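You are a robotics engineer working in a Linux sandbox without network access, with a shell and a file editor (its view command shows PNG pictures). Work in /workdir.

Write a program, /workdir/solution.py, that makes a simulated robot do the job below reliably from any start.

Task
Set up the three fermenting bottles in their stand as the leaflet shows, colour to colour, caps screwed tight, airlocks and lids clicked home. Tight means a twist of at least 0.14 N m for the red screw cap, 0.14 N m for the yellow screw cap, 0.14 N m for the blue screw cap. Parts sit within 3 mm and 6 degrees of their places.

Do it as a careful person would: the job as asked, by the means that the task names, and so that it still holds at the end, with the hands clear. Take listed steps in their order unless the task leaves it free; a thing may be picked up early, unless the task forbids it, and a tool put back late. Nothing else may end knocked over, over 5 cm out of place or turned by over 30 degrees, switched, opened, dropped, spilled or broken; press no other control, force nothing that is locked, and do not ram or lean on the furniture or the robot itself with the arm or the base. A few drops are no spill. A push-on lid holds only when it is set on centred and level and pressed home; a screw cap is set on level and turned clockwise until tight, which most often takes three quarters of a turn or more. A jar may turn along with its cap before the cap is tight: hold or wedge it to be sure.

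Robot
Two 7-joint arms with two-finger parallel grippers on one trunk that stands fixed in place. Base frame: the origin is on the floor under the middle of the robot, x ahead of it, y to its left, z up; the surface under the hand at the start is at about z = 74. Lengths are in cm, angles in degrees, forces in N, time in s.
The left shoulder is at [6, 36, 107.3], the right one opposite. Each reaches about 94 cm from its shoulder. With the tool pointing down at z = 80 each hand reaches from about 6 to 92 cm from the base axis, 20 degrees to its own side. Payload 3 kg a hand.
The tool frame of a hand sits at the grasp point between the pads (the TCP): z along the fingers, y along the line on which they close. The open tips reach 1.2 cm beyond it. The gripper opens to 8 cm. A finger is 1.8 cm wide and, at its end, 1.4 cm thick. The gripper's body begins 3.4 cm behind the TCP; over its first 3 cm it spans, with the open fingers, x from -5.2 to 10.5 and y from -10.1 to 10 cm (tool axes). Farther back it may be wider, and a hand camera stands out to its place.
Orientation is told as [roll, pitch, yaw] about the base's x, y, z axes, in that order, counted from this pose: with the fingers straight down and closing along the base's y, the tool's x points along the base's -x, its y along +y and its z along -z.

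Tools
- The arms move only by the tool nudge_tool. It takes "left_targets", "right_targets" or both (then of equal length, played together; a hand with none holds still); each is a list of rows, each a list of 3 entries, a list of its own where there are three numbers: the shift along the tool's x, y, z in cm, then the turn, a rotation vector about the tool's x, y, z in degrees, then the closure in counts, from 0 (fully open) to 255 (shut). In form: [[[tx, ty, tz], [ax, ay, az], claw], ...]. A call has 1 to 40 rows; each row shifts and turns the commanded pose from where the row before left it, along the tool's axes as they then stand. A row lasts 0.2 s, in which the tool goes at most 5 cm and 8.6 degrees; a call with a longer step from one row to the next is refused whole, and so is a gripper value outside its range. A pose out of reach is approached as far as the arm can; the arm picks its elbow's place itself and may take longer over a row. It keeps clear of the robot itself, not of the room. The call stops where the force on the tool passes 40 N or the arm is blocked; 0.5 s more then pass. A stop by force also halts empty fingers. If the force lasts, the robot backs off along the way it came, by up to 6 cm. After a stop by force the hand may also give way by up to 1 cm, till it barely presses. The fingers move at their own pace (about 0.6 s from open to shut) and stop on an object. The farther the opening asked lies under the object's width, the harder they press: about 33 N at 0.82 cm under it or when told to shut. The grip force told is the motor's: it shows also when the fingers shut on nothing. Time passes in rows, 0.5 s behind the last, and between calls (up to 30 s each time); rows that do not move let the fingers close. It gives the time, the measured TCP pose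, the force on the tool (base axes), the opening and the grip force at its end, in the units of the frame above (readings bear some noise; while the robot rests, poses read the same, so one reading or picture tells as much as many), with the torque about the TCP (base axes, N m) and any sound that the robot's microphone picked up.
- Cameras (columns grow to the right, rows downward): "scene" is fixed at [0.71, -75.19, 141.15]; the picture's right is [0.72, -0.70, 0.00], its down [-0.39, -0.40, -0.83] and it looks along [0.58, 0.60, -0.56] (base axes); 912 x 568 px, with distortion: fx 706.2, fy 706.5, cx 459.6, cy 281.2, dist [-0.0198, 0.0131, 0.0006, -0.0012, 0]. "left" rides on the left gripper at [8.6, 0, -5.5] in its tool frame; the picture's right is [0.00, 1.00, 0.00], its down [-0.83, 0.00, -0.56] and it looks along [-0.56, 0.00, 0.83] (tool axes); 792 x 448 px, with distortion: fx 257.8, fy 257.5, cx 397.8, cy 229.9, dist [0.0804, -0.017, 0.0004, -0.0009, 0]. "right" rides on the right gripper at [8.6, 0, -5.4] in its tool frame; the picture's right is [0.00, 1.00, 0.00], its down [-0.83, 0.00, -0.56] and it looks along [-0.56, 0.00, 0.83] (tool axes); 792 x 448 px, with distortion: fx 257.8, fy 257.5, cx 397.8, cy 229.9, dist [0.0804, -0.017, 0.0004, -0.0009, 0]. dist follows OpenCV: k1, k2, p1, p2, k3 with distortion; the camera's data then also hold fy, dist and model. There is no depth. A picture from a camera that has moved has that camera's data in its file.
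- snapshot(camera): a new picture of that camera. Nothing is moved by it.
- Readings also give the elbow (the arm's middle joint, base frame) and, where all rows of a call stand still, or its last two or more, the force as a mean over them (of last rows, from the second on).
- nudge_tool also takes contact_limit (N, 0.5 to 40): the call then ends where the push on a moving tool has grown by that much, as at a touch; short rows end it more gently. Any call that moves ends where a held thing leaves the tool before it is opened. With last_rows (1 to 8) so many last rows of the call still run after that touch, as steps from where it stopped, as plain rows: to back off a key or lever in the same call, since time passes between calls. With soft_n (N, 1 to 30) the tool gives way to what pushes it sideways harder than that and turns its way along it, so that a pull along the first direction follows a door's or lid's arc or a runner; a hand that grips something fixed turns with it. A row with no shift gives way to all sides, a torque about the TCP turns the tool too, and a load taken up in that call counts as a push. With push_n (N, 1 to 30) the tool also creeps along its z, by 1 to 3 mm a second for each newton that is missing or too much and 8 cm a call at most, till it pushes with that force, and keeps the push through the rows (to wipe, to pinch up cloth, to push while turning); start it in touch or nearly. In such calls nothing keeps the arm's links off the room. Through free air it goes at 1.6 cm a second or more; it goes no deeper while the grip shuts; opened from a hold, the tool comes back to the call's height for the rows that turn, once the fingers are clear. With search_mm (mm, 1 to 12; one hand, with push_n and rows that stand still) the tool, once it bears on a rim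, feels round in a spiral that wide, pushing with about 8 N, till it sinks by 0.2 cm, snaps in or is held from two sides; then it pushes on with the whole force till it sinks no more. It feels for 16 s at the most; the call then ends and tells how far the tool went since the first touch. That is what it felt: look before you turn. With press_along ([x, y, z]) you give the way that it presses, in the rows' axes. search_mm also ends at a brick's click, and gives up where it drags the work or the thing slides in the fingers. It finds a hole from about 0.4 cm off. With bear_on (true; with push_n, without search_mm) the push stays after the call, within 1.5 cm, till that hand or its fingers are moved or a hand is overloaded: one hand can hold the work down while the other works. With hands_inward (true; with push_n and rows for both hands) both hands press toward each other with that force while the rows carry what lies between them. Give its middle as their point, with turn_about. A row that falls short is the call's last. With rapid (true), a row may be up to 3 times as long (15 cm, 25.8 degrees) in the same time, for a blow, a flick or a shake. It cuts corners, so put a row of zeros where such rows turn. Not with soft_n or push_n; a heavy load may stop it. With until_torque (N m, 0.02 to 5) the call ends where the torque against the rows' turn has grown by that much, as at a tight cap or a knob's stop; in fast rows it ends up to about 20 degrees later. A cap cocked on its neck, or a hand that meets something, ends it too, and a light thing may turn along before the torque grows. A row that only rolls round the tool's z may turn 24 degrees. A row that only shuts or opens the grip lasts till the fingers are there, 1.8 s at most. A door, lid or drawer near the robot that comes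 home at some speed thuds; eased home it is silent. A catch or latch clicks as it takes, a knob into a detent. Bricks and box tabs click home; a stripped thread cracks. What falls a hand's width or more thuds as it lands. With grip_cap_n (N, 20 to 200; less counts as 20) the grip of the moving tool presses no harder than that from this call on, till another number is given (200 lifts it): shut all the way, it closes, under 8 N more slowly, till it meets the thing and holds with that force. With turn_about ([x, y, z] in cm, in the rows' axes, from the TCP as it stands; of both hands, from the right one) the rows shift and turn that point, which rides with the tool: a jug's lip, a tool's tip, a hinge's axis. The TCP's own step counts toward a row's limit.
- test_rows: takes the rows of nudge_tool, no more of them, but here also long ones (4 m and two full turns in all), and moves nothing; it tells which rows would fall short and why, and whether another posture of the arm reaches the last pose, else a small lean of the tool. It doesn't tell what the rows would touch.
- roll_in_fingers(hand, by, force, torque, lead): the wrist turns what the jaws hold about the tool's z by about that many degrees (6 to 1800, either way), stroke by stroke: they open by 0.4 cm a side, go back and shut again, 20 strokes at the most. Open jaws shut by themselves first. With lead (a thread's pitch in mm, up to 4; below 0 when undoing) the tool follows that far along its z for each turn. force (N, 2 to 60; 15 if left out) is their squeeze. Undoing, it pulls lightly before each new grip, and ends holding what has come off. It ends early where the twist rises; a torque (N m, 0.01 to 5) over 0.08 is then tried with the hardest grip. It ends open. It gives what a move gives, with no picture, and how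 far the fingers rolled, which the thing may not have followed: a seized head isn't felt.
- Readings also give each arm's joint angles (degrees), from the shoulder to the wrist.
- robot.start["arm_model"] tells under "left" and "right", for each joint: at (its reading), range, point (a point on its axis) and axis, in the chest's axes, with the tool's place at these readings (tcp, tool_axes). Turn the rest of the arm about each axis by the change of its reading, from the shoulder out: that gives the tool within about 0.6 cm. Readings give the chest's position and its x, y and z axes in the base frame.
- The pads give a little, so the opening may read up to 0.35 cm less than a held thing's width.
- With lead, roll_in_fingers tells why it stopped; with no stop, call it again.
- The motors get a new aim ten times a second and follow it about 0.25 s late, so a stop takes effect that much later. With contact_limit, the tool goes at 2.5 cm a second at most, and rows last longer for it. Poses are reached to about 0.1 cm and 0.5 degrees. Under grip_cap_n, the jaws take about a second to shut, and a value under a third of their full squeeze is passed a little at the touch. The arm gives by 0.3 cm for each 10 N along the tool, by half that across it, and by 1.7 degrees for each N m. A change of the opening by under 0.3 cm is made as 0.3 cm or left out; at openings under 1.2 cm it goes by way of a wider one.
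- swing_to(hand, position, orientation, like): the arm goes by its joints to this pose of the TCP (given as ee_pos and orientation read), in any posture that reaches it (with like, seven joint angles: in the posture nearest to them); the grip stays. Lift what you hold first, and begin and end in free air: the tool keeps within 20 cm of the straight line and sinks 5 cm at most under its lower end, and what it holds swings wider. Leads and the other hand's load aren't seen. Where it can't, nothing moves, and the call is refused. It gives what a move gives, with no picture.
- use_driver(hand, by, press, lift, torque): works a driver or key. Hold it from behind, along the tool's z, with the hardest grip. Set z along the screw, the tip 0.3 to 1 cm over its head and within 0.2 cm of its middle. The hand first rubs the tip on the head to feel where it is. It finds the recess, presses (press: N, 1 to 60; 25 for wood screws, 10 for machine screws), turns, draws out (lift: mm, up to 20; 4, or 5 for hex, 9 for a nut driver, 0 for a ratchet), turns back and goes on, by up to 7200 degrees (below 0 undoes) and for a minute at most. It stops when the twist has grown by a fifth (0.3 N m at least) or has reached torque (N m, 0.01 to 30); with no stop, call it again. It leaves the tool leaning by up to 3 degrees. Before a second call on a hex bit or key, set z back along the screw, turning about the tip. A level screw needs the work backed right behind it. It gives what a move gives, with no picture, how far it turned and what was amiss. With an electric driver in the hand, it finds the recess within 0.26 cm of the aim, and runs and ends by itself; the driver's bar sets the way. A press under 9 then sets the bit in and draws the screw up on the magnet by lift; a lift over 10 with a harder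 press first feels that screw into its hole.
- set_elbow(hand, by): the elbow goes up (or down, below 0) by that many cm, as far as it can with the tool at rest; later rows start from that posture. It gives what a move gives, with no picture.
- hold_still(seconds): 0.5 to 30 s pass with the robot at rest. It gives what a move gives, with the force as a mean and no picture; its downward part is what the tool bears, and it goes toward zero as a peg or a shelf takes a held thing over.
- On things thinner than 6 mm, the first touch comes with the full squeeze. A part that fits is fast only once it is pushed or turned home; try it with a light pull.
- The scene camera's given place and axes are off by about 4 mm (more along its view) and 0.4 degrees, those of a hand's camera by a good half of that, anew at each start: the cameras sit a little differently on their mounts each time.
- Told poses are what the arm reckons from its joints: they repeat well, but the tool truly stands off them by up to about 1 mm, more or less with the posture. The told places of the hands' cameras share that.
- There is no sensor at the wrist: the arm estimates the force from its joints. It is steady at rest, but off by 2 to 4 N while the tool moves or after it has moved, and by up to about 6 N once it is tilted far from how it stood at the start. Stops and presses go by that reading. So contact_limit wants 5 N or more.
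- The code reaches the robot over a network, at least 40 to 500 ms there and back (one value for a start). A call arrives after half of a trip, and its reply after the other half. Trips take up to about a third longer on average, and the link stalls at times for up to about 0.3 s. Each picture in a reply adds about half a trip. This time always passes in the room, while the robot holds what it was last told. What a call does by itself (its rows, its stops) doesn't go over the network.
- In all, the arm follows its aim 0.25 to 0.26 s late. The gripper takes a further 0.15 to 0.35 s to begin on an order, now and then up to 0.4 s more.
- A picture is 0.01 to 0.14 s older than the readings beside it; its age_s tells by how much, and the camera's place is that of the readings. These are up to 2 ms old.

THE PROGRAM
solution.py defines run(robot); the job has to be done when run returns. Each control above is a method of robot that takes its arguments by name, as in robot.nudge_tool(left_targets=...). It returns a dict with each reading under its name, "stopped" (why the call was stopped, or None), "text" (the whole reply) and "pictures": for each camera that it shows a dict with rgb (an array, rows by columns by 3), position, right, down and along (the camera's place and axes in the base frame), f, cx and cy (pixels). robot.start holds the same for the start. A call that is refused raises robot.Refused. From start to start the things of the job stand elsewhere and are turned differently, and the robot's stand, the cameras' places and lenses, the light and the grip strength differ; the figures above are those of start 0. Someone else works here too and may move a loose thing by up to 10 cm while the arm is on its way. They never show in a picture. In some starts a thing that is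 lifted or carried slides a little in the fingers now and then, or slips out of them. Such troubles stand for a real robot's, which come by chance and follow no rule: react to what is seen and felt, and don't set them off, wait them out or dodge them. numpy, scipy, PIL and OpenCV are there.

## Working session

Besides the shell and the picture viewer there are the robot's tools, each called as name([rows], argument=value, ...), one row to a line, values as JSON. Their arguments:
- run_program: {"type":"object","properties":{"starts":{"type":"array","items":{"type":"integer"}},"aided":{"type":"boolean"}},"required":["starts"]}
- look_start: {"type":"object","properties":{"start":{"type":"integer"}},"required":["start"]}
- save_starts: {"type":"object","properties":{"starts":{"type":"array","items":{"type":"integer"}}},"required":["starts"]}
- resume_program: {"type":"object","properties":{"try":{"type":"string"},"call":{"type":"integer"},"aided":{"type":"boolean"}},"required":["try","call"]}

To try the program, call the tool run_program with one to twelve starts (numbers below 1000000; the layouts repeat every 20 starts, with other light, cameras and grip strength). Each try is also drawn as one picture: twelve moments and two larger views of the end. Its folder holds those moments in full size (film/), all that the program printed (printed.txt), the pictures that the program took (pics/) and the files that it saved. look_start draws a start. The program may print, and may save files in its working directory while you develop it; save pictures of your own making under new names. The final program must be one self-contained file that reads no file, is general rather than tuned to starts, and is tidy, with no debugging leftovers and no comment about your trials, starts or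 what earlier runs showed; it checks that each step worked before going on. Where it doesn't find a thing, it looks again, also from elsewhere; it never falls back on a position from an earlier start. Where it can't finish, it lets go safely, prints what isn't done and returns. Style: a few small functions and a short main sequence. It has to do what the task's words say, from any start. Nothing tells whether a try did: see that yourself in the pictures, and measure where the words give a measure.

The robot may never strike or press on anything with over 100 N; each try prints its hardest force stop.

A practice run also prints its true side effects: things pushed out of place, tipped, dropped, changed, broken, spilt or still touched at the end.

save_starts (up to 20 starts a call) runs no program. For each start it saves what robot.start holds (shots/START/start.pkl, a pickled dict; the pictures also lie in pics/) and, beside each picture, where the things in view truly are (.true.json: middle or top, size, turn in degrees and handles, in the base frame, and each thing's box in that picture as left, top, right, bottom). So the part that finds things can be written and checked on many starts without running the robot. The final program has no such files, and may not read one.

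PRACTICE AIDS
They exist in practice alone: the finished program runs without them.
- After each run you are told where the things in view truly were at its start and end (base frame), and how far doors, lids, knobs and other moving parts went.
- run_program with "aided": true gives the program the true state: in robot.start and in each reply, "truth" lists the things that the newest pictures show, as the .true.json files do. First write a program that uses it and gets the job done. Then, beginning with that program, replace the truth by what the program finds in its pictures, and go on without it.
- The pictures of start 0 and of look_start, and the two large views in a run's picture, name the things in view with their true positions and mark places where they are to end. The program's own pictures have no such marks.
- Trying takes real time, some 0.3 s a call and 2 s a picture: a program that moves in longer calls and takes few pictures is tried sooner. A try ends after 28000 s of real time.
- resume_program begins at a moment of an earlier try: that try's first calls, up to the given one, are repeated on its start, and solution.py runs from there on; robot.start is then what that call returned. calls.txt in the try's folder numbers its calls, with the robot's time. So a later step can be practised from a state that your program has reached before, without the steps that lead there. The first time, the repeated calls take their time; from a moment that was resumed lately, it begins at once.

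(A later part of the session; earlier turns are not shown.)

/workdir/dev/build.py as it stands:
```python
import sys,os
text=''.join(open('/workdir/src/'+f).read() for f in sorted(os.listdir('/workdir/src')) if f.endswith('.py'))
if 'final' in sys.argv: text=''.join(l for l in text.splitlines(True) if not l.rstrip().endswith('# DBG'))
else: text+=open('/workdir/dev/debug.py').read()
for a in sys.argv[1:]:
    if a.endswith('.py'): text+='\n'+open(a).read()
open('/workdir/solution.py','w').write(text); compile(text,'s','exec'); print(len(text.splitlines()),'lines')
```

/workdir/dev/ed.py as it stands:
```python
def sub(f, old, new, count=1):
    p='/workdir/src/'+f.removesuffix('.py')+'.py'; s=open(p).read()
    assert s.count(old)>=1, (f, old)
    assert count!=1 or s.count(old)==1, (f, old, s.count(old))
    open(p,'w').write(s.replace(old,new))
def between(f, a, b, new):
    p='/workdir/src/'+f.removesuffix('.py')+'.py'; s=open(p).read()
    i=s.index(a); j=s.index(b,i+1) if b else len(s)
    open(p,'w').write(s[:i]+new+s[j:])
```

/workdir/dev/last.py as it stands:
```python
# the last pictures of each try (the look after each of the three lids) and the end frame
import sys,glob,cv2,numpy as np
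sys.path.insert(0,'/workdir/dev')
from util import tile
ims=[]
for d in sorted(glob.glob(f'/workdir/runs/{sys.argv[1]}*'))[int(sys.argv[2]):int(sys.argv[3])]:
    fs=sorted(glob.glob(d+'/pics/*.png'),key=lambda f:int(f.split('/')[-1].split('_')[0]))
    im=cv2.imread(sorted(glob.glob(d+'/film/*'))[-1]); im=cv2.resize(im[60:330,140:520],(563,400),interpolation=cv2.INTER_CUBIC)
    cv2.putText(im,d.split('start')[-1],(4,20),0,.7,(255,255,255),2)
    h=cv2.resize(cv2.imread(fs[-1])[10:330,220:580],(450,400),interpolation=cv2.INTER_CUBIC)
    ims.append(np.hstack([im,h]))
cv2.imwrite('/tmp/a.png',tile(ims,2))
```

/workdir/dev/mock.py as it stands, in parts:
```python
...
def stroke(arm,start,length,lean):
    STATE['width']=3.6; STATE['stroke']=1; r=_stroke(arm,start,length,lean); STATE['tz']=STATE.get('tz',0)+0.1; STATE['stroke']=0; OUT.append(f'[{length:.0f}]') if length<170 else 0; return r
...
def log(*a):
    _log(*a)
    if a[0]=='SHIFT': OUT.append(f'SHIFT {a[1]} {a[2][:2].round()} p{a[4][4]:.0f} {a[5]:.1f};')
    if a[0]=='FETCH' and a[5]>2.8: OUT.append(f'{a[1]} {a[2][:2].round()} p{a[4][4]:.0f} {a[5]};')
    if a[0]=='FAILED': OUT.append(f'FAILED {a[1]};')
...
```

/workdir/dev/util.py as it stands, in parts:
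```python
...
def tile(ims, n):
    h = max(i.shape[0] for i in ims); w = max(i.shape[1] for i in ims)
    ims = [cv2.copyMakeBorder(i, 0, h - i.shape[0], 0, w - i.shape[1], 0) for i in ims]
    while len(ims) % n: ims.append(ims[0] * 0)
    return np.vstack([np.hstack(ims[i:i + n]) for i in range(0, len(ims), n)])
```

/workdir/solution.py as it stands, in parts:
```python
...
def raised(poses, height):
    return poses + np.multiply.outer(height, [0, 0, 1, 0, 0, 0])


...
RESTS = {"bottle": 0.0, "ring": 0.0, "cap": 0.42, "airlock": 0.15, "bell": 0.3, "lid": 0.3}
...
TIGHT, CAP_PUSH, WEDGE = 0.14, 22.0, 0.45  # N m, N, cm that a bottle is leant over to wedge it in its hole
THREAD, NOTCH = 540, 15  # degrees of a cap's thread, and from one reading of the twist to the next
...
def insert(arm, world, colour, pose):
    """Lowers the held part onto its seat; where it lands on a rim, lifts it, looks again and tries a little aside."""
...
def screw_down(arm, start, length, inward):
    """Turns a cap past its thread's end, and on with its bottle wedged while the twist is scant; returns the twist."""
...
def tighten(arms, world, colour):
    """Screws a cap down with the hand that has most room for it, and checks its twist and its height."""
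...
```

View /workdir/runs/043_start600/film.png

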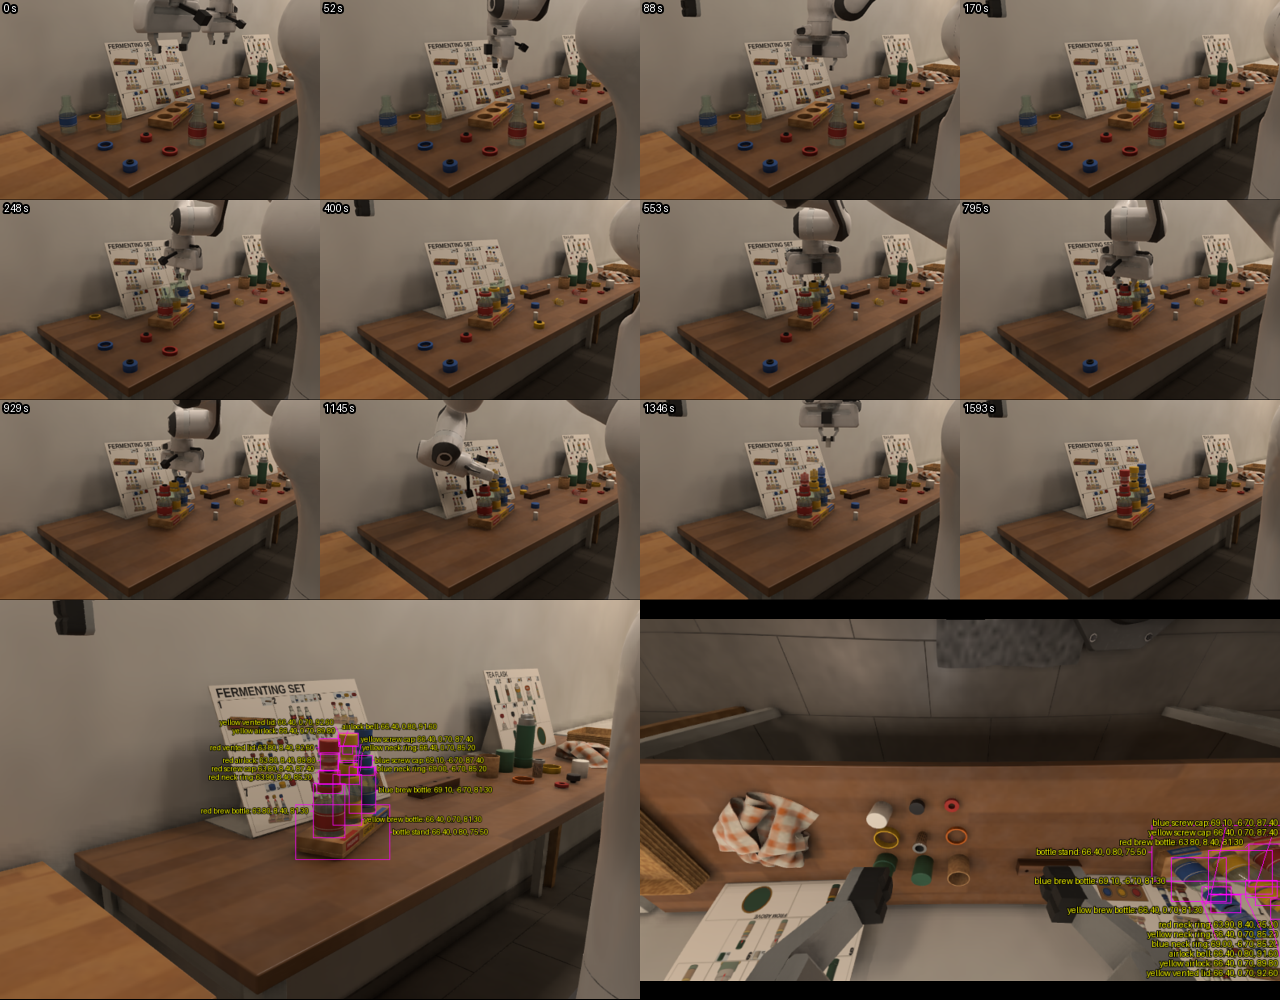

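```bash
cd /workdir && python - <<'E'
import sys; sys.path.insert(0,'/workdir/dev')
from ed import between
between('g_job','def screw_down(','def tighten(','''def screw_down(arm, start, length, inward):
    """Turns a cap past its thread's end, then with its bottle wedged for as long as the twist is scant.

    Returns how much more twist the last notches took than the first, where the cap ran freely.
    """
    twists, gain, free = [], None, THREAD // NOTCH
    while gain is None or gain < 1.5 * TIGHT and len(twists) < 2.5 * free:
        height = 0.05 + RESTS["cap"] * max(0, 1 - len(twists) / free)
        lean = np.append(inward, [0, 0, 0]) * (0 if gain is None else WEDGE)
        twists += stroke(arm, raised(start, height), length, lean)
        if len(twists) >= free + 16:
            gain = np.mean(twists[-16:]) - np.mean(twists[:free - 4])
            log("GAIN", len(twists), round(gain, 3))  # DBG
    return gain


''')
E
export OMP_NUM_THREADS=1; python dev/build.py && python dev/mock.py 5 && python dev/build.py final && cp solution.py dev/solution_final_044.py && rm -rf dev/src_044 && cp -r src dev/src_044 && md5sum solution.py && diff dev/solution_final_037.py solution.py; grep -n "DBG\|log(\|note_\|STATE\|open(\|pickle\|truth" solution.py; awk 'length>135' solution.py | wc -l; python -m pyflakes solution.py 2>&1 | head
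```

```text
1567 lines
the yellow cap is tight (0.26 N m)
the red cap is tight (0.26 N m)
the blue cap is tight (0.26 N m)
5 time 1246 calls 634 tests 107 pics 61 cpu 29 SHIFT blue airlock [ 54. -31.] p12 1.7;
1485 lines
5d7c11adc3d26e4b4dce54533193fcc3  solution.py
1200c1200,1201
< TIGHT, CAP_PUSH, THREAD = 0.14, 22.0, 540.0  # N m, N, degrees
---
> TIGHT, CAP_PUSH, WEDGE = 0.14, 22.0, 0.45  # N m, N, cm that a bottle is leant over to wedge it in its hole
> THREAD, NOTCH = 540, 15  # degrees of a cap's thread, and from one reading of the twist to the next
1381,1382c1382,1383
< def stroke(arm, start, length):
<     """Grips the cap, bears down so that its bottle stays put, and turns; returns how far, and the mean twist."""
---
> def stroke(arm, start, length, lean):
>     """Grips the cap, bears down and leans so that its bottle stays put, and turns; returns the twist at each notch."""
1388a1390
>     arm.move(arm.aim + lean, CREEP)
1390,1391c1392,1393
<     while not twists or len(twists) < 6 and arm.pose[2] > start[2] - 0.55:
<         arm.press(CAP_PUSH, length / 6)
---
>     while not twists or len(twists) < length // NOTCH and arm.pose[2] > start[2] - 0.55:
>         arm.press(CAP_PUSH, NOTCH)
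1394a1397
>     arm.move(arm.aim - lean, CREEP)
1396c1399,1414
<     return len(twists) * length / 6, np.mean(twists)
---
>     return twists
> 
> 
> def screw_down(arm, start, length, inward):
>     """Turns a cap past its thread's end, then with its bottle wedged for as long as the twist is scant.
> 
>     Returns how much more twist the last notches took than the first, where the cap ran freely.
>     """
>     twists, gain, free = [], None, THREAD // NOTCH
>     while gain is None or gain < 1.5 * TIGHT and len(twists) < 2.5 * free:
>         height = 0.05 + RESTS["cap"] * max(0, 1 - len(twists) / free)
>         lean = np.append(inward, [0, 0, 0]) * (0 if gain is None else WEDGE)
>         twists += stroke(arm, raised(start, height), length, lean)
>         if len(twists) >= free + 16:
>             gain = np.mean(twists[-16:]) - np.mean(twists[:free - 4])
>     return gain
1400c1418
<     """Screws a cap down by two turns or more, until a stroke takes enough more twist than the free-running first."""
---
>     """Screws a cap down with the hand that has most room for it, and checks its twist and its height."""
1413,1416c1431
<     turned, twists = 0, []
<     while turned < 720 or twists[-1] - twists[0] < TIGHT and turned < 1400:
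<         degrees, twist = stroke(arm, raised(start, 0.05 + RESTS["cap"] * max(0, 1 - turned / THREAD)), length)
<         turned, twists = turned + degrees, [*twists, twist]
---
>     twist = screw_down(arm, start, length, heading(world.stand.yaw + 180 * (HOLE[colour] > 0)))
1420d1434
<     twist = twists[-1] - twists[0]
144:        r, g, b = np.log(self.rgb + 0.02).transpose(2, 0, 1)
508:        flat = np.log(view.sample(view.rgb, points) + 0.03)
2
python3.13: No module named pyflakes
```

run_program(starts=[1000,1021,1042,1063,1084,1105,1126,1147,1168,1189])

```text
start 1000: the program ran to its end; ended at 1628 s after 1002 calls; force stops 0; side effects: none; picture: runs/044_start1000/film.png
truly, at the start (base frame, cm): bottle stand middle [66.2, 0.9, 75.5], turned -70.0 degrees; red brew bottle middle [44.9, 14.0, 80.3], turned 51.0 degrees; red neck ring middle [47.0, 23.5, 74.5], turned 170.0 degrees; airlock bell middle [72.8, -16.5, 75.5], turned -71.0 degrees; yellow brew bottle middle [71.7, 24.7, 80.3], turned -84.0 degrees; yellow neck ring middle [87.0, 22.8, 74.5], turned 130.0 degrees; airlock bell middle [53.2, -8.2, 75.5], turned 114.0 degrees; blue brew bottle middle [80.4, 36.4, 80.3], turned 73.0 degrees; blue neck ring middle [62.5, 34.3, 74.5], turned -2.0 degrees; airlock bell middle [76.1, -55.4, 75.5], turned -166.0 degrees; red screw cap middle [57.9, 22.5, 75.1], turned -71.0 degrees; red airlock middle [60.1, -54.8, 75.5], turned -18.0 degrees; red vented lid middle [50.5, -43.3, 75.0], turned 80.0 degrees; yellow screw cap middle [48.0, -2.6, 75.1], turned -46.0 degrees; yellow airlock middle [57.4, -32.2, 75.5], turned -10.0 degrees; yellow vented lid middle [80.2, -37.4, 75.0], turned -150.0 degrees
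truly, at the end (base frame, cm): bottle stand middle [66.4, 0.8, 75.5], turned -71.0 degrees; red brew bottle middle [63.8, 8.4, 81.3], turned 125.0 degrees; red neck ring middle [63.8, 8.5, 85.2], turned -127.0 degrees; yellow brew bottle middle [66.4, 0.8, 81.3], turned -47.0 degrees; yellow neck ring middle [66.4, 0.8, 85.2], turned -95.0 degrees; airlock bell middle [63.7, 8.5, 91.6], turned 139.0 degrees; blue brew bottle middle [69.2, -6.7, 81.3], turned 120.0 degrees; blue neck ring middle [69.1, -6.8, 85.2], turned -20.0 degrees; airlock bell middle [66.3, 0.7, 91.6], turned -116.0 degrees; red screw cap middle [63.8, 8.4, 87.4], turned 163.0 degrees; red airlock middle [63.8, 8.4, 89.8], turned 91.0 degrees; red vented lid middle [63.8, 8.4, 92.6], turned -160.0 degrees; yellow screw cap middle [66.4, 0.8, 87.4], turned -169.0 degrees; yellow airlock middle [66.4, 0.8, 89.8], turned 83.0 degrees; yellow vented lid middle [66.4, 0.8, 92.6], turned -100.0 degrees; blue screw cap middle [69.2, -6.7, 87.4], turned -162.0 degrees
the yellow cap is tight (0.28 N m)
the red cap is tight (0.22 N m)
the blue cap slipped out of the fingers; looking again
the blue cap is tight (0.22 N m)

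start 1021: the program ran to its end; ended at 1544 s after 1031 calls; force stops 0; side effects: none; picture: runs/044_start1021/film.png
truly, at the start (base frame, cm): bottle stand middle [57.0, 4.0, 75.5], turned -90.0 degrees; red brew bottle middle [67.6, 39.0, 80.3], turned 93.0 degrees; red neck ring middle [58.8, 36.4, 74.5], turned -86.0 degrees; airlock bell middle [49.7, -24.6, 75.5], turned 83.0 degrees; yellow brew bottle middle [60.3, 23.6, 80.3], turned -49.0 degrees; yellow neck ring middle [45.1, -9.0, 74.5], turned 142.0 degrees; airlock bell middle [57.5, -27.9, 75.5], turned -60.0 degrees; blue brew bottle middle [45.2, 27.1, 80.3], turned 1.0 degrees; blue neck ring middle [67.5, 9.5, 74.5], turned 158.0 degrees; airlock bell middle [41.3, -16.3, 75.5], turned 115.0 degrees; red screw cap middle [44.2, 42.2, 75.1], turned -133.0 degrees; red airlock middle [65.3, -14.5, 75.5], turned -95.0 degrees; red vented lid middle [45.5, -1.6, 75.0], turned -105.0 degrees; yellow screw cap middle [42.6, 6.8, 75.1], turned -36.0 degrees; yellow airlock middle [54.2, -16.4, 75.5], turned -119.0 degrees; yellow vented lid middle [47.8, -31.5, 75.0], turned 41.0 degrees
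truly, at the end (base frame, cm): bottle stand middle [57.1, 4.0, 75.5], turned -90.0 degrees; red brew bottle middle [57.2, 11.9, 81.3], turned -99.0 degrees; red neck ring middle [57.3, 11.9, 85.2], turned 73.0 degrees; airlock bell middle [57.0, 4.0, 91.6], turned 101.0 degrees; yellow brew bottle middle [57.1, 4.1, 81.3], turned -21.0 degrees; yellow neck ring middle [57.1, 4.1, 85.2], turned -116.0 degrees; blue brew bottle middle [56.9, -4.0, 81.3], turned 64.0 degrees; blue neck ring middle [56.9, -4.1, 85.2], turned 154.0 degrees; airlock bell middle [57.2, 12.0, 91.6], turned 139.0 degrees; red screw cap middle [57.2, 11.9, 87.4], turned 176.0 degrees; red airlock middle [57.2, 11.9, 89.8], turned 73.0 degrees; red vented lid middle [57.2, 11.9, 92.6], turned -25.0 degrees; yellow screw cap middle [57.1, 4.1, 87.4], turned -100.0 degrees; yellow airlock middle [57.1, 4.1, 89.8], turned -50.0 degrees; yellow vented lid middle [57.1, 4.1, 92.6], turned 151.0 degrees; blue screw cap middle [56.9, -4.0, 87.4], turned -113.0 degrees
the yellow cap is tight (0.24 N m)
the red cap is tight (0.29 N m)
the blue cap is tight (0.22 N m)
the red airlock slipped out of the fingers; looking again

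start 1042: the program ran to its end; ended at 1562 s after 934 calls; force stops 0; side effects: none; picture: runs/044_start1042/film.png
truly, at the start (base frame, cm): bottle stand middle [60.8, 3.7, 75.5], turned -179.0 degrees; red brew bottle middle [68.1, 35.8, 80.3], turned -154.0 degrees; red neck ring middle [47.5, 22.9, 74.5], turned -156.0 degrees; airlock bell middle [64.2, 17.0, 75.5], turned -120.0 degrees; yellow brew bottle middle [84.1, 30.9, 80.3], turned -28.0 degrees; yellow neck ring middle [48.0, -8.6, 74.5], turned 15.0 degrees; airlock bell middle [69.2, -6.6, 75.5], turned -95.0 degrees; blue brew bottle middle [67.5, 24.7, 80.3], turned 86.0 degrees; blue neck ring middle [53.9, 14.2, 74.5], turned 110.0 degrees; airlock bell middle [54.5, -39.0, 75.5], turned -175.0 degrees; red screw cap middle [67.5, -11.7, 75.1], turned -67.0 degrees; red airlock middle [75.2, -24.3, 75.5], turned 156.0 degrees; red vented lid middle [69.1, -50.4, 75.0], turned -69.0 degrees; yellow screw cap middle [51.3, 39.2, 75.1], turned 52.0 degrees; yellow airlock middle [54.8, -21.5, 75.5], turned -132.0 degrees; yellow vented lid middle [62.5, -23.1, 75.0], turned 159.0 degrees
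truly, at the end (base frame, cm): bottle stand middle [60.9, 3.6, 75.5], turned -179.0 degrees; red brew bottle middle [69.1, 3.7, 81.3], turned -57.0 degrees; red neck ring middle [69.1, 3.7, 85.2], turned -126.0 degrees; airlock bell middle [61.0, 3.7, 91.6], turned -146.0 degrees; yellow brew bottle middle [60.9, 3.6, 81.3], turned -48.0 degrees; yellow neck ring middle [61.0, 3.6, 85.2], turned 102.0 degrees; blue brew bottle middle [53.0, 3.5, 81.3], turned -153.0 degrees; blue neck ring middle [53.1, 3.5, 85.2], turned -130.0 degrees; red screw cap middle [69.1, 3.7, 87.4], turned -150.0 degrees; red airlock middle [69.1, 3.7, 89.8], turned 78.0 degrees; red vented lid middle [69.1, 3.7, 92.6], turned 12.0 degrees; yellow screw cap middle [60.9, 3.6, 87.4], turned -109.0 degrees; yellow airlock middle [60.9, 3.6, 89.8], turned -91.0 degrees; yellow vented lid middle [60.9, 3.6, 92.6], turned -161.0 degrees; blue screw cap middle [53.0, 3.5, 87.4], turned -103.0 degrees; blue airlock middle [53.0, 3.5, 89.8], turned -100.0 degrees
the red ring is not where it was; looking again
the yellow cap is tight (0.24 N m)
the red cap is tight (0.33 N m)
the blue cap is tight (0.33 N m)

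start 1063: the program ran to its end; ended at 1530 s after 1026 calls; force stops 0; side effects: none; picture: runs/044_start1063/film.png
truly, at the start (base frame, cm): bottle stand middle [61.3, -13.8, 75.5], turned -7.0 degrees; red brew bottle middle [77.4, 21.9, 80.3], turned 89.0 degrees; red neck ring middle [50.6, 37.3, 74.5], turned 46.0 degrees; airlock bell middle [69.1, -53.7, 75.5], turned -53.0 degrees; yellow brew bottle middle [67.2, 8.4, 80.3], turned 153.0 degrees; yellow neck ring middle [63.6, -3.0, 74.5], turned -119.0 degrees; airlock bell middle [66.5, -36.1, 75.5], turned 32.0 degrees; blue brew bottle middle [86.4, 29.0, 80.3], turned 136.0 degrees; blue neck ring middle [56.0, -0.1, 74.5], turned -138.0 degrees; airlock bell middle [64.4, -24.5, 75.5], turned -112.0 degrees; red screw cap middle [62.2, 29.7, 75.1], turned 173.0 degrees; red airlock middle [82.0, -51.7, 75.5], turned 137.0 degrees; red vented lid middle [47.6, -41.7, 75.0], turned -126.0 degrees; yellow screw cap middle [48.7, 29.7, 75.1], turned 49.0 degrees; yellow airlock middle [57.8, -40.3, 75.5], turned 162.0 degrees; yellow vented lid middle [60.1, -49.6, 75.0], turned 174.0 degrees
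truly, at the end (base frame, cm): bottle stand middle [61.3, -13.8, 75.5], turned -7.0 degrees; red brew bottle middle [53.5, -12.6, 81.3], turned -62.0 degrees; red neck ring middle [53.5, -12.7, 85.2], turned 58.0 degrees; airlock bell middle [61.2, -13.6, 91.6], turned -53.0 degrees; yellow brew bottle middle [61.2, -13.7, 81.3], turned -131.0 degrees; yellow neck ring middle [61.2, -13.6, 85.2], turned 15.0 degrees; blue brew bottle middle [69.2, -14.9, 81.3], turned -84.0 degrees; blue neck ring middle [69.3, -14.9, 85.2], turned 6.0 degrees; red screw cap middle [53.5, -12.6, 87.4], turned 156.0 degrees; red airlock middle [53.5, -12.6, 89.8], turned 80.0 degrees; red vented lid middle [53.5, -12.6, 92.6], turned -96.0 degrees; yellow screw cap middle [61.2, -13.7, 87.4], turned -104.0 degrees; yellow airlock middle [61.2, -13.7, 89.8], turned -100.0 degrees; yellow vented lid middle [61.2, -13.7, 92.6], turned -147.0 degrees; blue screw cap middle [69.2, -14.9, 87.4], turned 150.0 degrees; blue airlock middle [69.2, -14.9, 89.8], turned 100.0 degrees
something is in the way of the yellow cap; looking again
the yellow cap is tight (0.24 N m)
the red cap is tight (0.32 N m)
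the blue cap is tight (0.33 N m)

start 1084: the program ran to its end; ended at 1910 s after 1192 calls; force stops 0; side effects: none; picture: runs/044_start1084/film.png
truly, at the start (base frame, cm): bottle stand middle [54.7, -7.4, 75.5], turned -147.0 degrees; red brew bottle middle [73.8, 38.1, 80.3], turned -133.0 degrees; red neck ring middle [61.1, 15.1, 74.5], turned -111.0 degrees; airlock bell middle [55.9, -24.2, 75.5], turned 126.0 degrees; yellow brew bottle middle [73.0, 28.9, 80.3], turned 131.0 degrees; yellow neck ring middle [41.2, 8.7, 74.5], turned -132.0 degrees; airlock bell middle [54.6, -40.3, 75.5], turned 13.0 degrees; blue brew bottle middle [54.1, 29.0, 80.3], turned 138.0 degrees; blue neck ring middle [53.2, 7.5, 74.5], turned -103.0 degrees; airlock bell middle [49.2, -22.2, 75.5], turned -88.0 degrees; red screw cap middle [41.3, 35.3, 75.1], turned -67.0 degrees; red airlock middle [67.3, -49.8, 75.5], turned 82.0 degrees; red vented lid middle [43.8, -32.2, 75.0], turned -100.0 degrees; yellow screw cap middle [65.3, 41.3, 75.1], turned -80.0 degrees; yellow airlock middle [72.0, -36.9, 75.5], turned 94.0 degrees; yellow vented lid middle [44.2, -41.0, 75.0], turned 122.0 degrees
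truly, at the end (base frame, cm): bottle stand middle [54.9, -7.5, 75.5], turned -148.0 degrees; red brew bottle middle [61.7, -3.0, 81.3], turned -96.0 degrees; red neck ring middle [61.7, -3.0, 85.2], turned 26.0 degrees; yellow brew bottle middle [54.9, -7.4, 81.3], turned 22.0 degrees; yellow neck ring middle [54.9, -7.4, 85.2], turned 111.0 degrees; airlock bell middle [55.0, -7.3, 91.6], turned 76.0 degrees; blue brew bottle middle [48.3, -11.7, 81.3], turned -68.0 degrees; blue neck ring middle [48.3, -11.7, 85.2], turned -10.0 degrees; airlock bell middle [48.4, -11.6, 91.6], turned 13.0 degrees; red screw cap middle [61.7, -3.0, 87.4], turned 106.0 degrees; red airlock middle [61.7, -3.0, 89.8], turned 69.0 degrees; red vented lid middle [61.7, -3.0, 92.6], turned -40.0 degrees; yellow screw cap middle [54.9, -7.4, 87.4], turned -92.0 degrees; yellow airlock middle [54.9, -7.4, 89.8], turned 133.0 degrees; yellow vented lid middle [54.9, -7.4, 92.6], turned -157.0 degrees; blue screw cap middle [48.3, -11.7, 87.4], turned 7.0 degrees
the blue bottle slipped out of the fingers; looking again
the yellow cap does not rest as it seemed to; looking again
the yellow cap is tight (0.23 N m)
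the red cap is not where it was; looking again
the red cap is tight (0.24 N m)
the blue cap does not go in; looking again
the blue cap is tight (0.28 N m)

start 1105: the program ran to its end; ended at 1713 s after 1025 calls; force stops 0; side effects: none; picture: runs/044_start1105/film.png
truly, at the start (base frame, cm): bottle stand middle [40.1, -15.0, 75.5], turned 117.0 degrees; red brew bottle middle [54.9, -22.1, 80.3], turned -23.0 degrees; red neck ring middle [58.1, 11.5, 74.5], turned -42.0 degrees; airlock bell middle [35.2, -64.9, 75.5], turned -105.0 degrees; yellow brew bottle middle [69.0, 16.8, 80.3], turned -21.0 degrees; yellow neck ring middle [54.5, -12.6, 74.5], turned -140.0 degrees; airlock bell middle [50.5, -54.0, 75.5], turned 145.0 degrees; blue brew bottle middle [55.5, -3.1, 80.3], turned -173.0 degrees; blue neck ring middle [49.9, 13.5, 74.5], turned 50.0 degrees; airlock bell middle [38.7, -32.4, 75.5], turned -31.0 degrees; red screw cap middle [42.7, 11.2, 75.1], turned 125.0 degrees; red airlock middle [68.2, -65.4, 75.5], turned 118.0 degrees; red vented lid middle [47.0, -34.5, 75.0], turned 180.0 degrees; yellow screw cap middle [40.5, 17.7, 75.1], turned 94.0 degrees; yellow airlock middle [60.2, -70.7, 75.5], turned -115.0 degrees; yellow vented lid middle [35.5, -47.8, 75.0], turned -60.0 degrees
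truly, at the end (base frame, cm): bottle stand middle [40.1, -15.0, 75.5], turned 117.0 degrees; red brew bottle middle [43.9, -22.1, 81.3], turned 7.0 degrees; red neck ring middle [43.9, -22.2, 85.2], turned -11.0 degrees; airlock bell middle [43.9, -22.2, 91.6], turned 16.0 degrees; yellow brew bottle middle [40.1, -14.9, 81.3], turned 99.0 degrees; yellow neck ring middle [40.1, -15.0, 85.2], turned -28.0 degrees; airlock bell middle [40.2, -14.8, 91.6], turned -146.0 degrees; blue brew bottle middle [36.5, -7.8, 81.3], turned -56.0 degrees; blue neck ring middle [36.5, -7.8, 85.2], turned -87.0 degrees; airlock bell middle [36.6, -7.8, 91.6], turned 137.0 degrees; red screw cap middle [43.9, -22.1, 87.4], turned 36.0 degrees; red airlock middle [43.9, -22.1, 89.8], turned -59.0 degrees; red vented lid middle [43.9, -22.1, 92.6], turned -140.0 degrees; yellow screw cap middle [40.1, -14.9, 87.4], turned 84.0 degrees; yellow airlock middle [40.1, -14.9, 89.8], turned -20.0 degrees; yellow vented lid middle [40.1, -14.9, 92.6], turned 37.0 degrees
the yellow cap is tight (0.30 N m)
the red cap is tight (0.28 N m)
the blue cap is tight (0.34 N m)
the seat of the red airlock is not where it was; looking again
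the yellow lid is not where it was; looking again

start 1126: the program ran to its end; ended at 1777 s after 939 calls; force stops 0; side effects: none; picture: runs/044_start1126/film.png
truly, at the start (base frame, cm): bottle stand middle [59.2, 4.4, 75.5], turned 3.0 degrees; red brew bottle middle [71.0, 22.5, 80.3], turned -128.0 degrees; red neck ring middle [59.7, 29.2, 74.5], turned 59.0 degrees; airlock bell middle [69.1, -12.6, 75.5], turned 30.0 degrees; yellow brew bottle middle [55.6, 37.6, 80.3], turned 22.0 degrees; yellow neck ring middle [43.3, -11.1, 74.5], turned 38.0 degrees; airlock bell middle [65.7, -32.3, 75.5], turned 170.0 degrees; blue brew bottle middle [48.8, 28.3, 80.3], turned -104.0 degrees; blue neck ring middle [74.3, 35.1, 74.5], turned 74.0 degrees; airlock bell middle [63.8, -5.1, 75.5], turned -139.0 degrees; red screw cap middle [45.9, 21.0, 75.1], turned -119.0 degrees; red airlock middle [79.2, -51.5, 75.5], turned -170.0 degrees; red vented lid middle [52.2, -17.0, 75.0], turned -10.0 degrees; yellow screw cap middle [51.8, 14.4, 75.1], turned 5.0 degrees; yellow airlock middle [70.1, -6.4, 75.5], turned -36.0 degrees; yellow vented lid middle [63.4, -54.5, 75.0], turned -120.0 degrees
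truly, at the end (base frame, cm): bottle stand middle [59.4, 4.4, 75.5], turned 3.0 degrees; red brew bottle middle [51.5, 4.1, 81.3], turned 86.0 degrees; red neck ring middle [51.5, 4.1, 85.2], turned -94.0 degrees; airlock bell middle [59.3, 4.4, 91.6], turned 102.0 degrees; yellow brew bottle middle [59.4, 4.5, 81.3], turned 42.0 degrees; yellow neck ring middle [59.4, 4.5, 85.2], turned 179.0 degrees; blue brew bottle middle [67.5, 4.9, 81.3], turned -25.0 degrees; blue neck ring middle [67.4, 4.9, 85.2], turned -174.0 degrees; red screw cap middle [51.5, 4.1, 87.4], turned -175.0 degrees; red airlock middle [51.5, 4.1, 89.8], turned 111.0 degrees; red vented lid middle [51.5, 4.1, 92.6], turned 70.0 degrees; yellow screw cap middle [59.4, 4.5, 87.4], turned 175.0 degrees; yellow airlock middle [59.4, 4.5, 89.8], turned -89.0 degrees; yellow vented lid middle [59.4, 4.5, 92.6], turned -60.0 degrees; blue screw cap middle [67.5, 4.9, 87.4], turned 95.0 degrees; blue airlock middle [67.5, 4.9, 89.8], turned 58.0 degrees
the yellow cap is tight (0.30 N m)
the red cap is tight (0.33 N m)
the blue cap is tight (0.30 N m)

start 1147: the program ran to its end; ended at 1949 s after 1203 calls; force stops 0; side effects: none; picture: runs/044_start1147/film.png
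truly, at the start (base frame, cm): bottle stand middle [57.0, -16.0, 75.5], turned -90.0 degrees; red brew bottle middle [56.4, 17.4, 80.3], turned 134.0 degrees; red neck ring middle [65.2, 2.7, 74.5], turned -40.0 degrees; airlock bell middle [41.1, -31.4, 75.5], turned -101.0 degrees; yellow brew bottle middle [73.5, 10.9, 80.3], turned 167.0 degrees; yellow neck ring middle [45.5, 3.3, 74.5], turned -5.0 degrees; airlock bell middle [50.6, -51.7, 75.5], turned -91.0 degrees; blue brew bottle middle [57.0, 8.4, 80.3], turned -80.0 degrees; blue neck ring middle [78.2, 19.5, 74.5], turned 55.0 degrees; airlock bell middle [56.6, -48.7, 75.5], turned -116.0 degrees; red screw cap middle [44.0, -19.6, 75.1], turned 70.0 degrees; red airlock middle [67.0, -33.5, 75.5], turned -107.0 degrees; red vented lid middle [49.8, -57.1, 75.0], turned 126.0 degrees; yellow screw cap middle [48.2, -2.8, 75.1], turned -96.0 degrees; yellow airlock middle [67.1, -20.9, 75.5], turned 79.0 degrees; yellow vented lid middle [54.6, -33.5, 75.0], turned -7.0 degrees
truly, at the end (base frame, cm): bottle stand middle [57.1, -16.1, 75.5], turned -90.0 degrees; red brew bottle middle [57.2, -8.1, 81.3], turned 156.0 degrees; red neck ring middle [57.2, -8.1, 85.2], turned 66.0 degrees; yellow brew bottle middle [57.2, -16.0, 81.3], turned 7.0 degrees; yellow neck ring middle [57.1, -16.1, 85.2], turned 162.0 degrees; blue brew bottle middle [57.1, -24.0, 81.3], turned 62.0 degrees; blue neck ring middle [57.1, -23.9, 85.2], turned 155.0 degrees; airlock bell middle [57.2, -15.9, 91.6], turned -46.0 degrees; red screw cap middle [57.2, -8.1, 87.4], turned -118.0 degrees; red airlock middle [57.2, -8.1, 89.8], turned -8.0 degrees; red vented lid middle [57.2, -8.1, 92.6], turned -133.0 degrees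; yellow screw cap middle [57.2, -16.0, 87.4], turned -135.0 degrees; yellow airlock middle [57.2, -16.0, 89.8], turned -71.0 degrees; yellow vented lid middle [57.2, -16.0, 92.6], turned 101.0 degrees; blue screw cap middle [57.1, -24.0, 87.4], turned -84.0 degrees; blue airlock middle [57.1, -24.0, 89.8], turned -58.0 degrees
the yellow cap does not go in; looking again
the yellow cap is tight (0.23 N m)
the red cap is tight (0.24 N m)
the blue cap is tight (0.21 N m)
the yellow airlock slipped out of the fingers; looking again
the red airlock slipped out of the fingers; looking again

start 1168: the program ran to its end; ended at 1447 s after 949 calls; force stops 0; side effects: none; picture: runs/044_start1168/film.png
truly, at the start (base frame, cm): bottle stand middle [61.6, -9.7, 75.5], turned -90.0 degrees; red brew bottle middle [60.9, 20.3, 80.3], turned 3.0 degrees; red neck ring middle [68.9, 16.0, 74.5], turned -134.0 degrees; airlock bell middle [47.0, -37.9, 75.5], turned -150.0 degrees; yellow brew bottle middle [86.8, 15.8, 80.3], turned 76.0 degrees; yellow neck ring middle [80.4, 32.8, 74.5], turned 42.0 degrees; airlock bell middle [54.7, -29.3, 75.5], turned -136.0 degrees; blue brew bottle middle [70.8, 0.5, 80.3], turned 97.0 degrees; blue neck ring middle [83.6, 24.8, 74.5], turned -47.0 degrees; airlock bell middle [54.4, -33.2, 75.5], turned -9.0 degrees; red screw cap middle [47.1, -1.2, 75.1], turned -65.0 degrees; red airlock middle [62.8, -59.9, 75.5], turned 33.0 degrees; red vented lid middle [54.5, -43.3, 75.0], turned -49.0 degrees; yellow screw cap middle [55.5, 8.0, 75.1], turned -64.0 degrees; yellow airlock middle [48.2, -16.5, 75.5], turned -57.0 degrees; yellow vented lid middle [46.1, -24.6, 75.0], turned 168.0 degrees
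truly, at the end (base frame, cm): bottle stand middle [61.6, -9.7, 75.5], turned -90.0 degrees; red brew bottle middle [61.5, -1.7, 81.3], turned 38.0 degrees; red neck ring middle [61.5, -1.7, 85.2], turned -99.0 degrees; airlock bell middle [61.6, -9.6, 91.6], turned -80.0 degrees; yellow brew bottle middle [61.6, -9.6, 81.3], turned 105.0 degrees; yellow neck ring middle [61.6, -9.5, 85.2], turned 120.0 degrees; airlock bell middle [61.7, -17.7, 91.6], turned -90.0 degrees; blue brew bottle middle [61.7, -17.6, 81.3], turned -72.0 degrees; blue neck ring middle [61.8, -17.6, 85.2], turned 113.0 degrees; airlock bell middle [61.5, -1.8, 91.6], turned 11.0 degrees; red screw cap middle [61.5, -1.7, 87.4], turned -140.0 degrees; red airlock middle [61.5, -1.7, 89.8], turned 48.0 degrees; red vented lid middle [61.5, -1.7, 92.6], turned 31.0 degrees; yellow screw cap middle [61.6, -9.6, 87.4], turned -155.0 degrees; yellow airlock middle [61.6, -9.6, 89.8], turned -40.0 degrees; yellow vented lid middle [61.6, -9.6, 92.6], turned -162.0 degrees
the yellow cap is tight (0.21 N m)
the red cap is tight (0.22 N m)
the blue cap is tight (0.31 N m)

start 1189: the program ran to its end; ended at 1290 s after 894 calls; force stops 0; side effects: none; picture: runs/044_start1189/film.png
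truly, at the start (base frame, cm): bottle stand middle [59.5, -1.0, 75.5], turned -85.0 degrees; red brew bottle middle [68.5, 41.6, 80.3], turned -160.0 degrees; red neck ring middle [56.9, 18.8, 74.5], turned 95.0 degrees; airlock bell middle [63.9, -20.8, 75.5], turned -135.0 degrees; yellow brew bottle middle [58.5, 39.2, 80.3], turned -26.0 degrees; yellow neck ring middle [70.8, -5.0, 74.5], turned -134.0 degrees; airlock bell middle [57.9, -30.8, 75.5], turned 96.0 degrees; blue brew bottle middle [69.8, 29.4, 80.3], turned -115.0 degrees; blue neck ring middle [77.9, 30.4, 74.5], turned 153.0 degrees; airlock bell middle [46.1, -23.8, 75.5], turned 48.0 degrees; red screw cap middle [48.4, 7.3, 75.1], turned -126.0 degrees; red airlock middle [81.9, -40.9, 75.5], turned 139.0 degrees; red vented lid middle [47.8, -2.9, 75.0], turned 79.0 degrees; yellow screw cap middle [56.5, 25.7, 75.1], turned 63.0 degrees; yellow airlock middle [53.5, -21.1, 75.5], turned 64.0 degrees; yellow vented lid middle [58.2, -43.7, 75.0], turned 138.0 degrees
truly, at the end (base frame, cm): bottle stand middle [59.6, -0.9, 75.5], turned -85.0 degrees; red brew bottle middle [59.1, 6.9, 81.3], turned -48.0 degrees; red neck ring middle [59.2, 6.9, 85.2], turned -112.0 degrees; yellow brew bottle middle [59.6, -1.0, 81.3], turned -7.0 degrees; yellow neck ring middle [59.6, -1.0, 85.2], turned 55.0 degrees; airlock bell middle [60.3, -8.7, 91.6], turned 86.0 degrees; blue brew bottle middle [60.3, -8.8, 81.3], turned -45.0 degrees; blue neck ring middle [60.3, -8.8, 85.2], turned -137.0 degrees; airlock bell middle [59.7, -0.9, 91.6], turned 66.0 degrees; red screw cap middle [59.1, 6.9, 87.4], turned 167.0 degrees; red airlock middle [59.1, 6.9, 89.8], turned 54.0 degrees; red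 vented lid middle [59.1, 6.9, 92.6], turned 39.0 degrees; yellow screw cap middle [59.6, -1.0, 87.4], turned -97.0 degrees; yellow airlock middle [59.6, -1.0, 89.8], turned 50.0 degrees; yellow vented lid middle [59.6, -1.0, 92.6], turned 148.0 degrees; blue screw cap middle [60.3, -8.8, 87.4], turned -75.0 degrees
the yellow cap is tight (0.24 N m)
the red cap is tight (0.23 N m)
the blue cap is tight (0.27 N m)
```

```bash
cd /workdir && python dev/last.py 044 0 10 && md5sum solution.py runs/044*/solution.py | cut -c1-32 | sort | uniq -c
```

```text
     11 5d7c11adc3d26e4b4dce54533193fcc3
```

View /tmp/a.png

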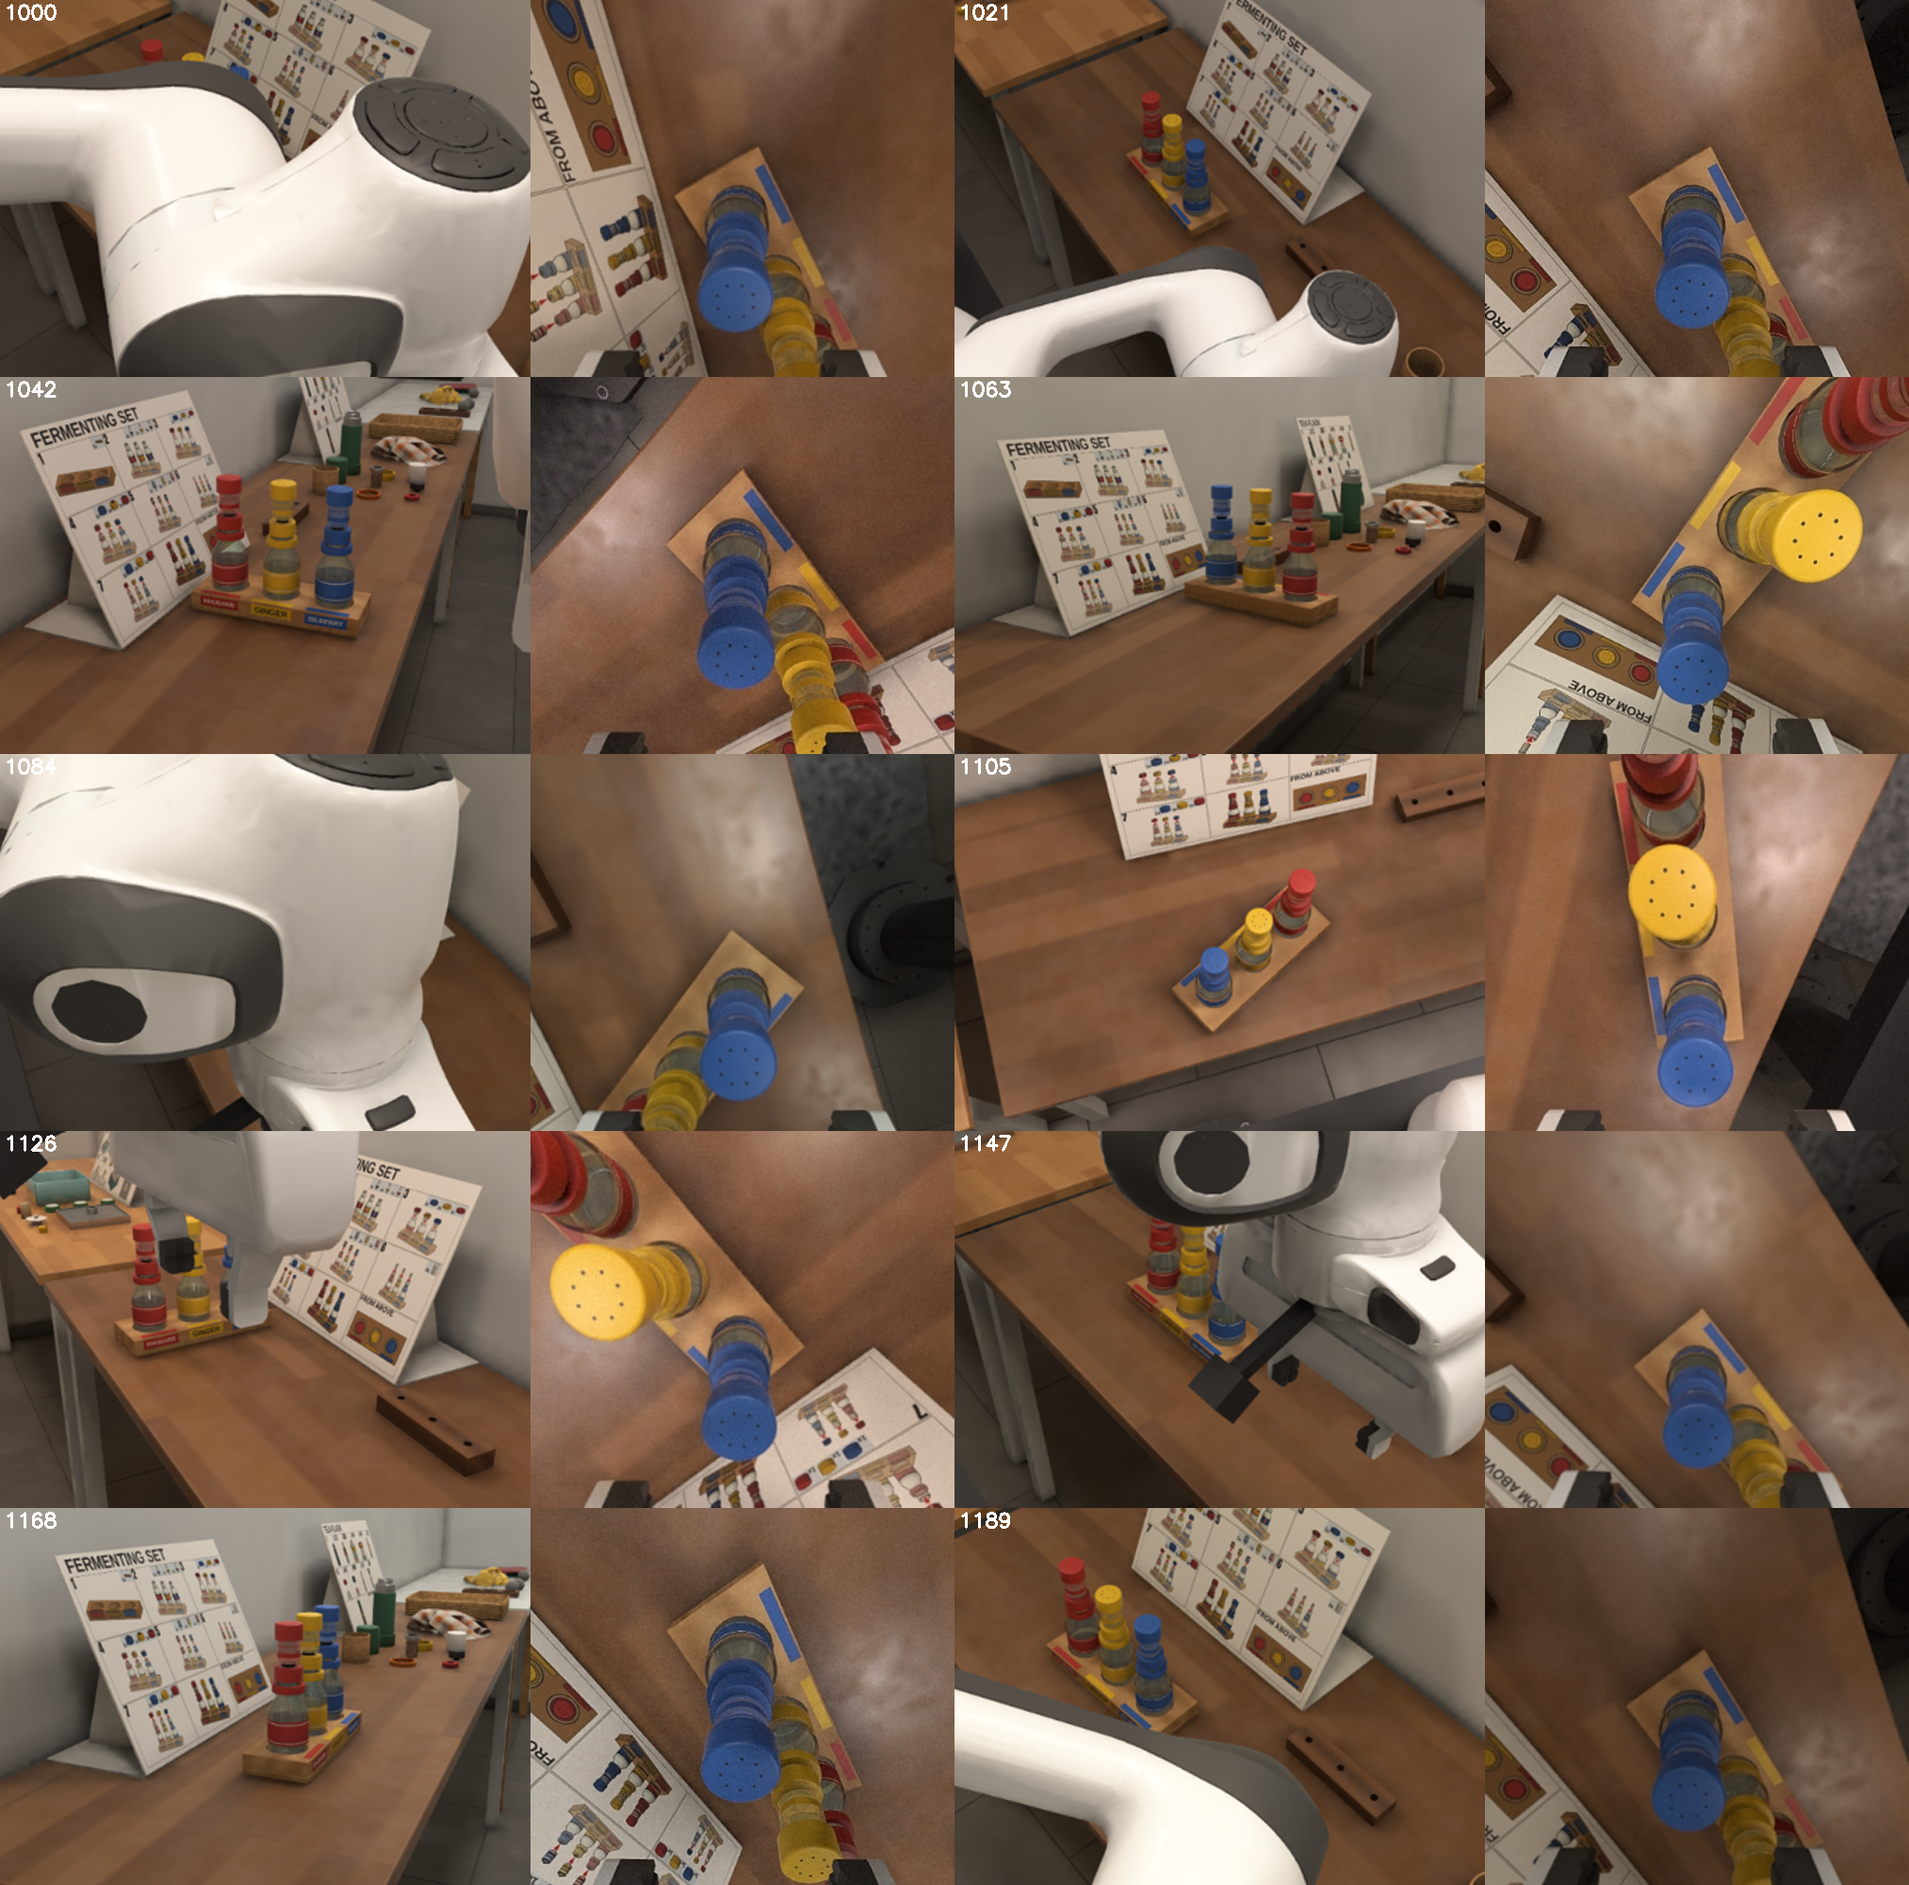

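```bash
cd /workdir && cat > dev/bells.py <<'E'
# the looks after each of the three bells (before any lid is on)
import sys,glob,cv2,numpy as np
sys.path.insert(0,'/workdir/dev')
from util import tile
ims=[]; extra=dict(a.split('=') for a in sys.argv[2:])
for d in sorted(glob.glob(f'/workdir/runs/{sys.argv[1]}*')):
    s=d.split('start')[-1]
    fs=sorted(glob.glob(d+'/pics/*.png'),key=lambda f:int(f.split('/')[-1].split('_')[0]))
    for k in (16,13,10):
        k+=int(extra.get(s,0))
        h=cv2.resize(cv2.imread(fs[-k])[60:340,260:540],(320,320),interpolation=cv2.INTER_CUBIC)
        cv2.putText(h,f'{s} {fs[-k].split("/")[-1][:-4]}',(4,20),0,.55,(255,255,255),2); ims.append(h)
cv2.imwrite('/tmp/a.png',tile(ims,6))
E
python dev/bells.py 044 1105=11
```

```text
(no output)
```

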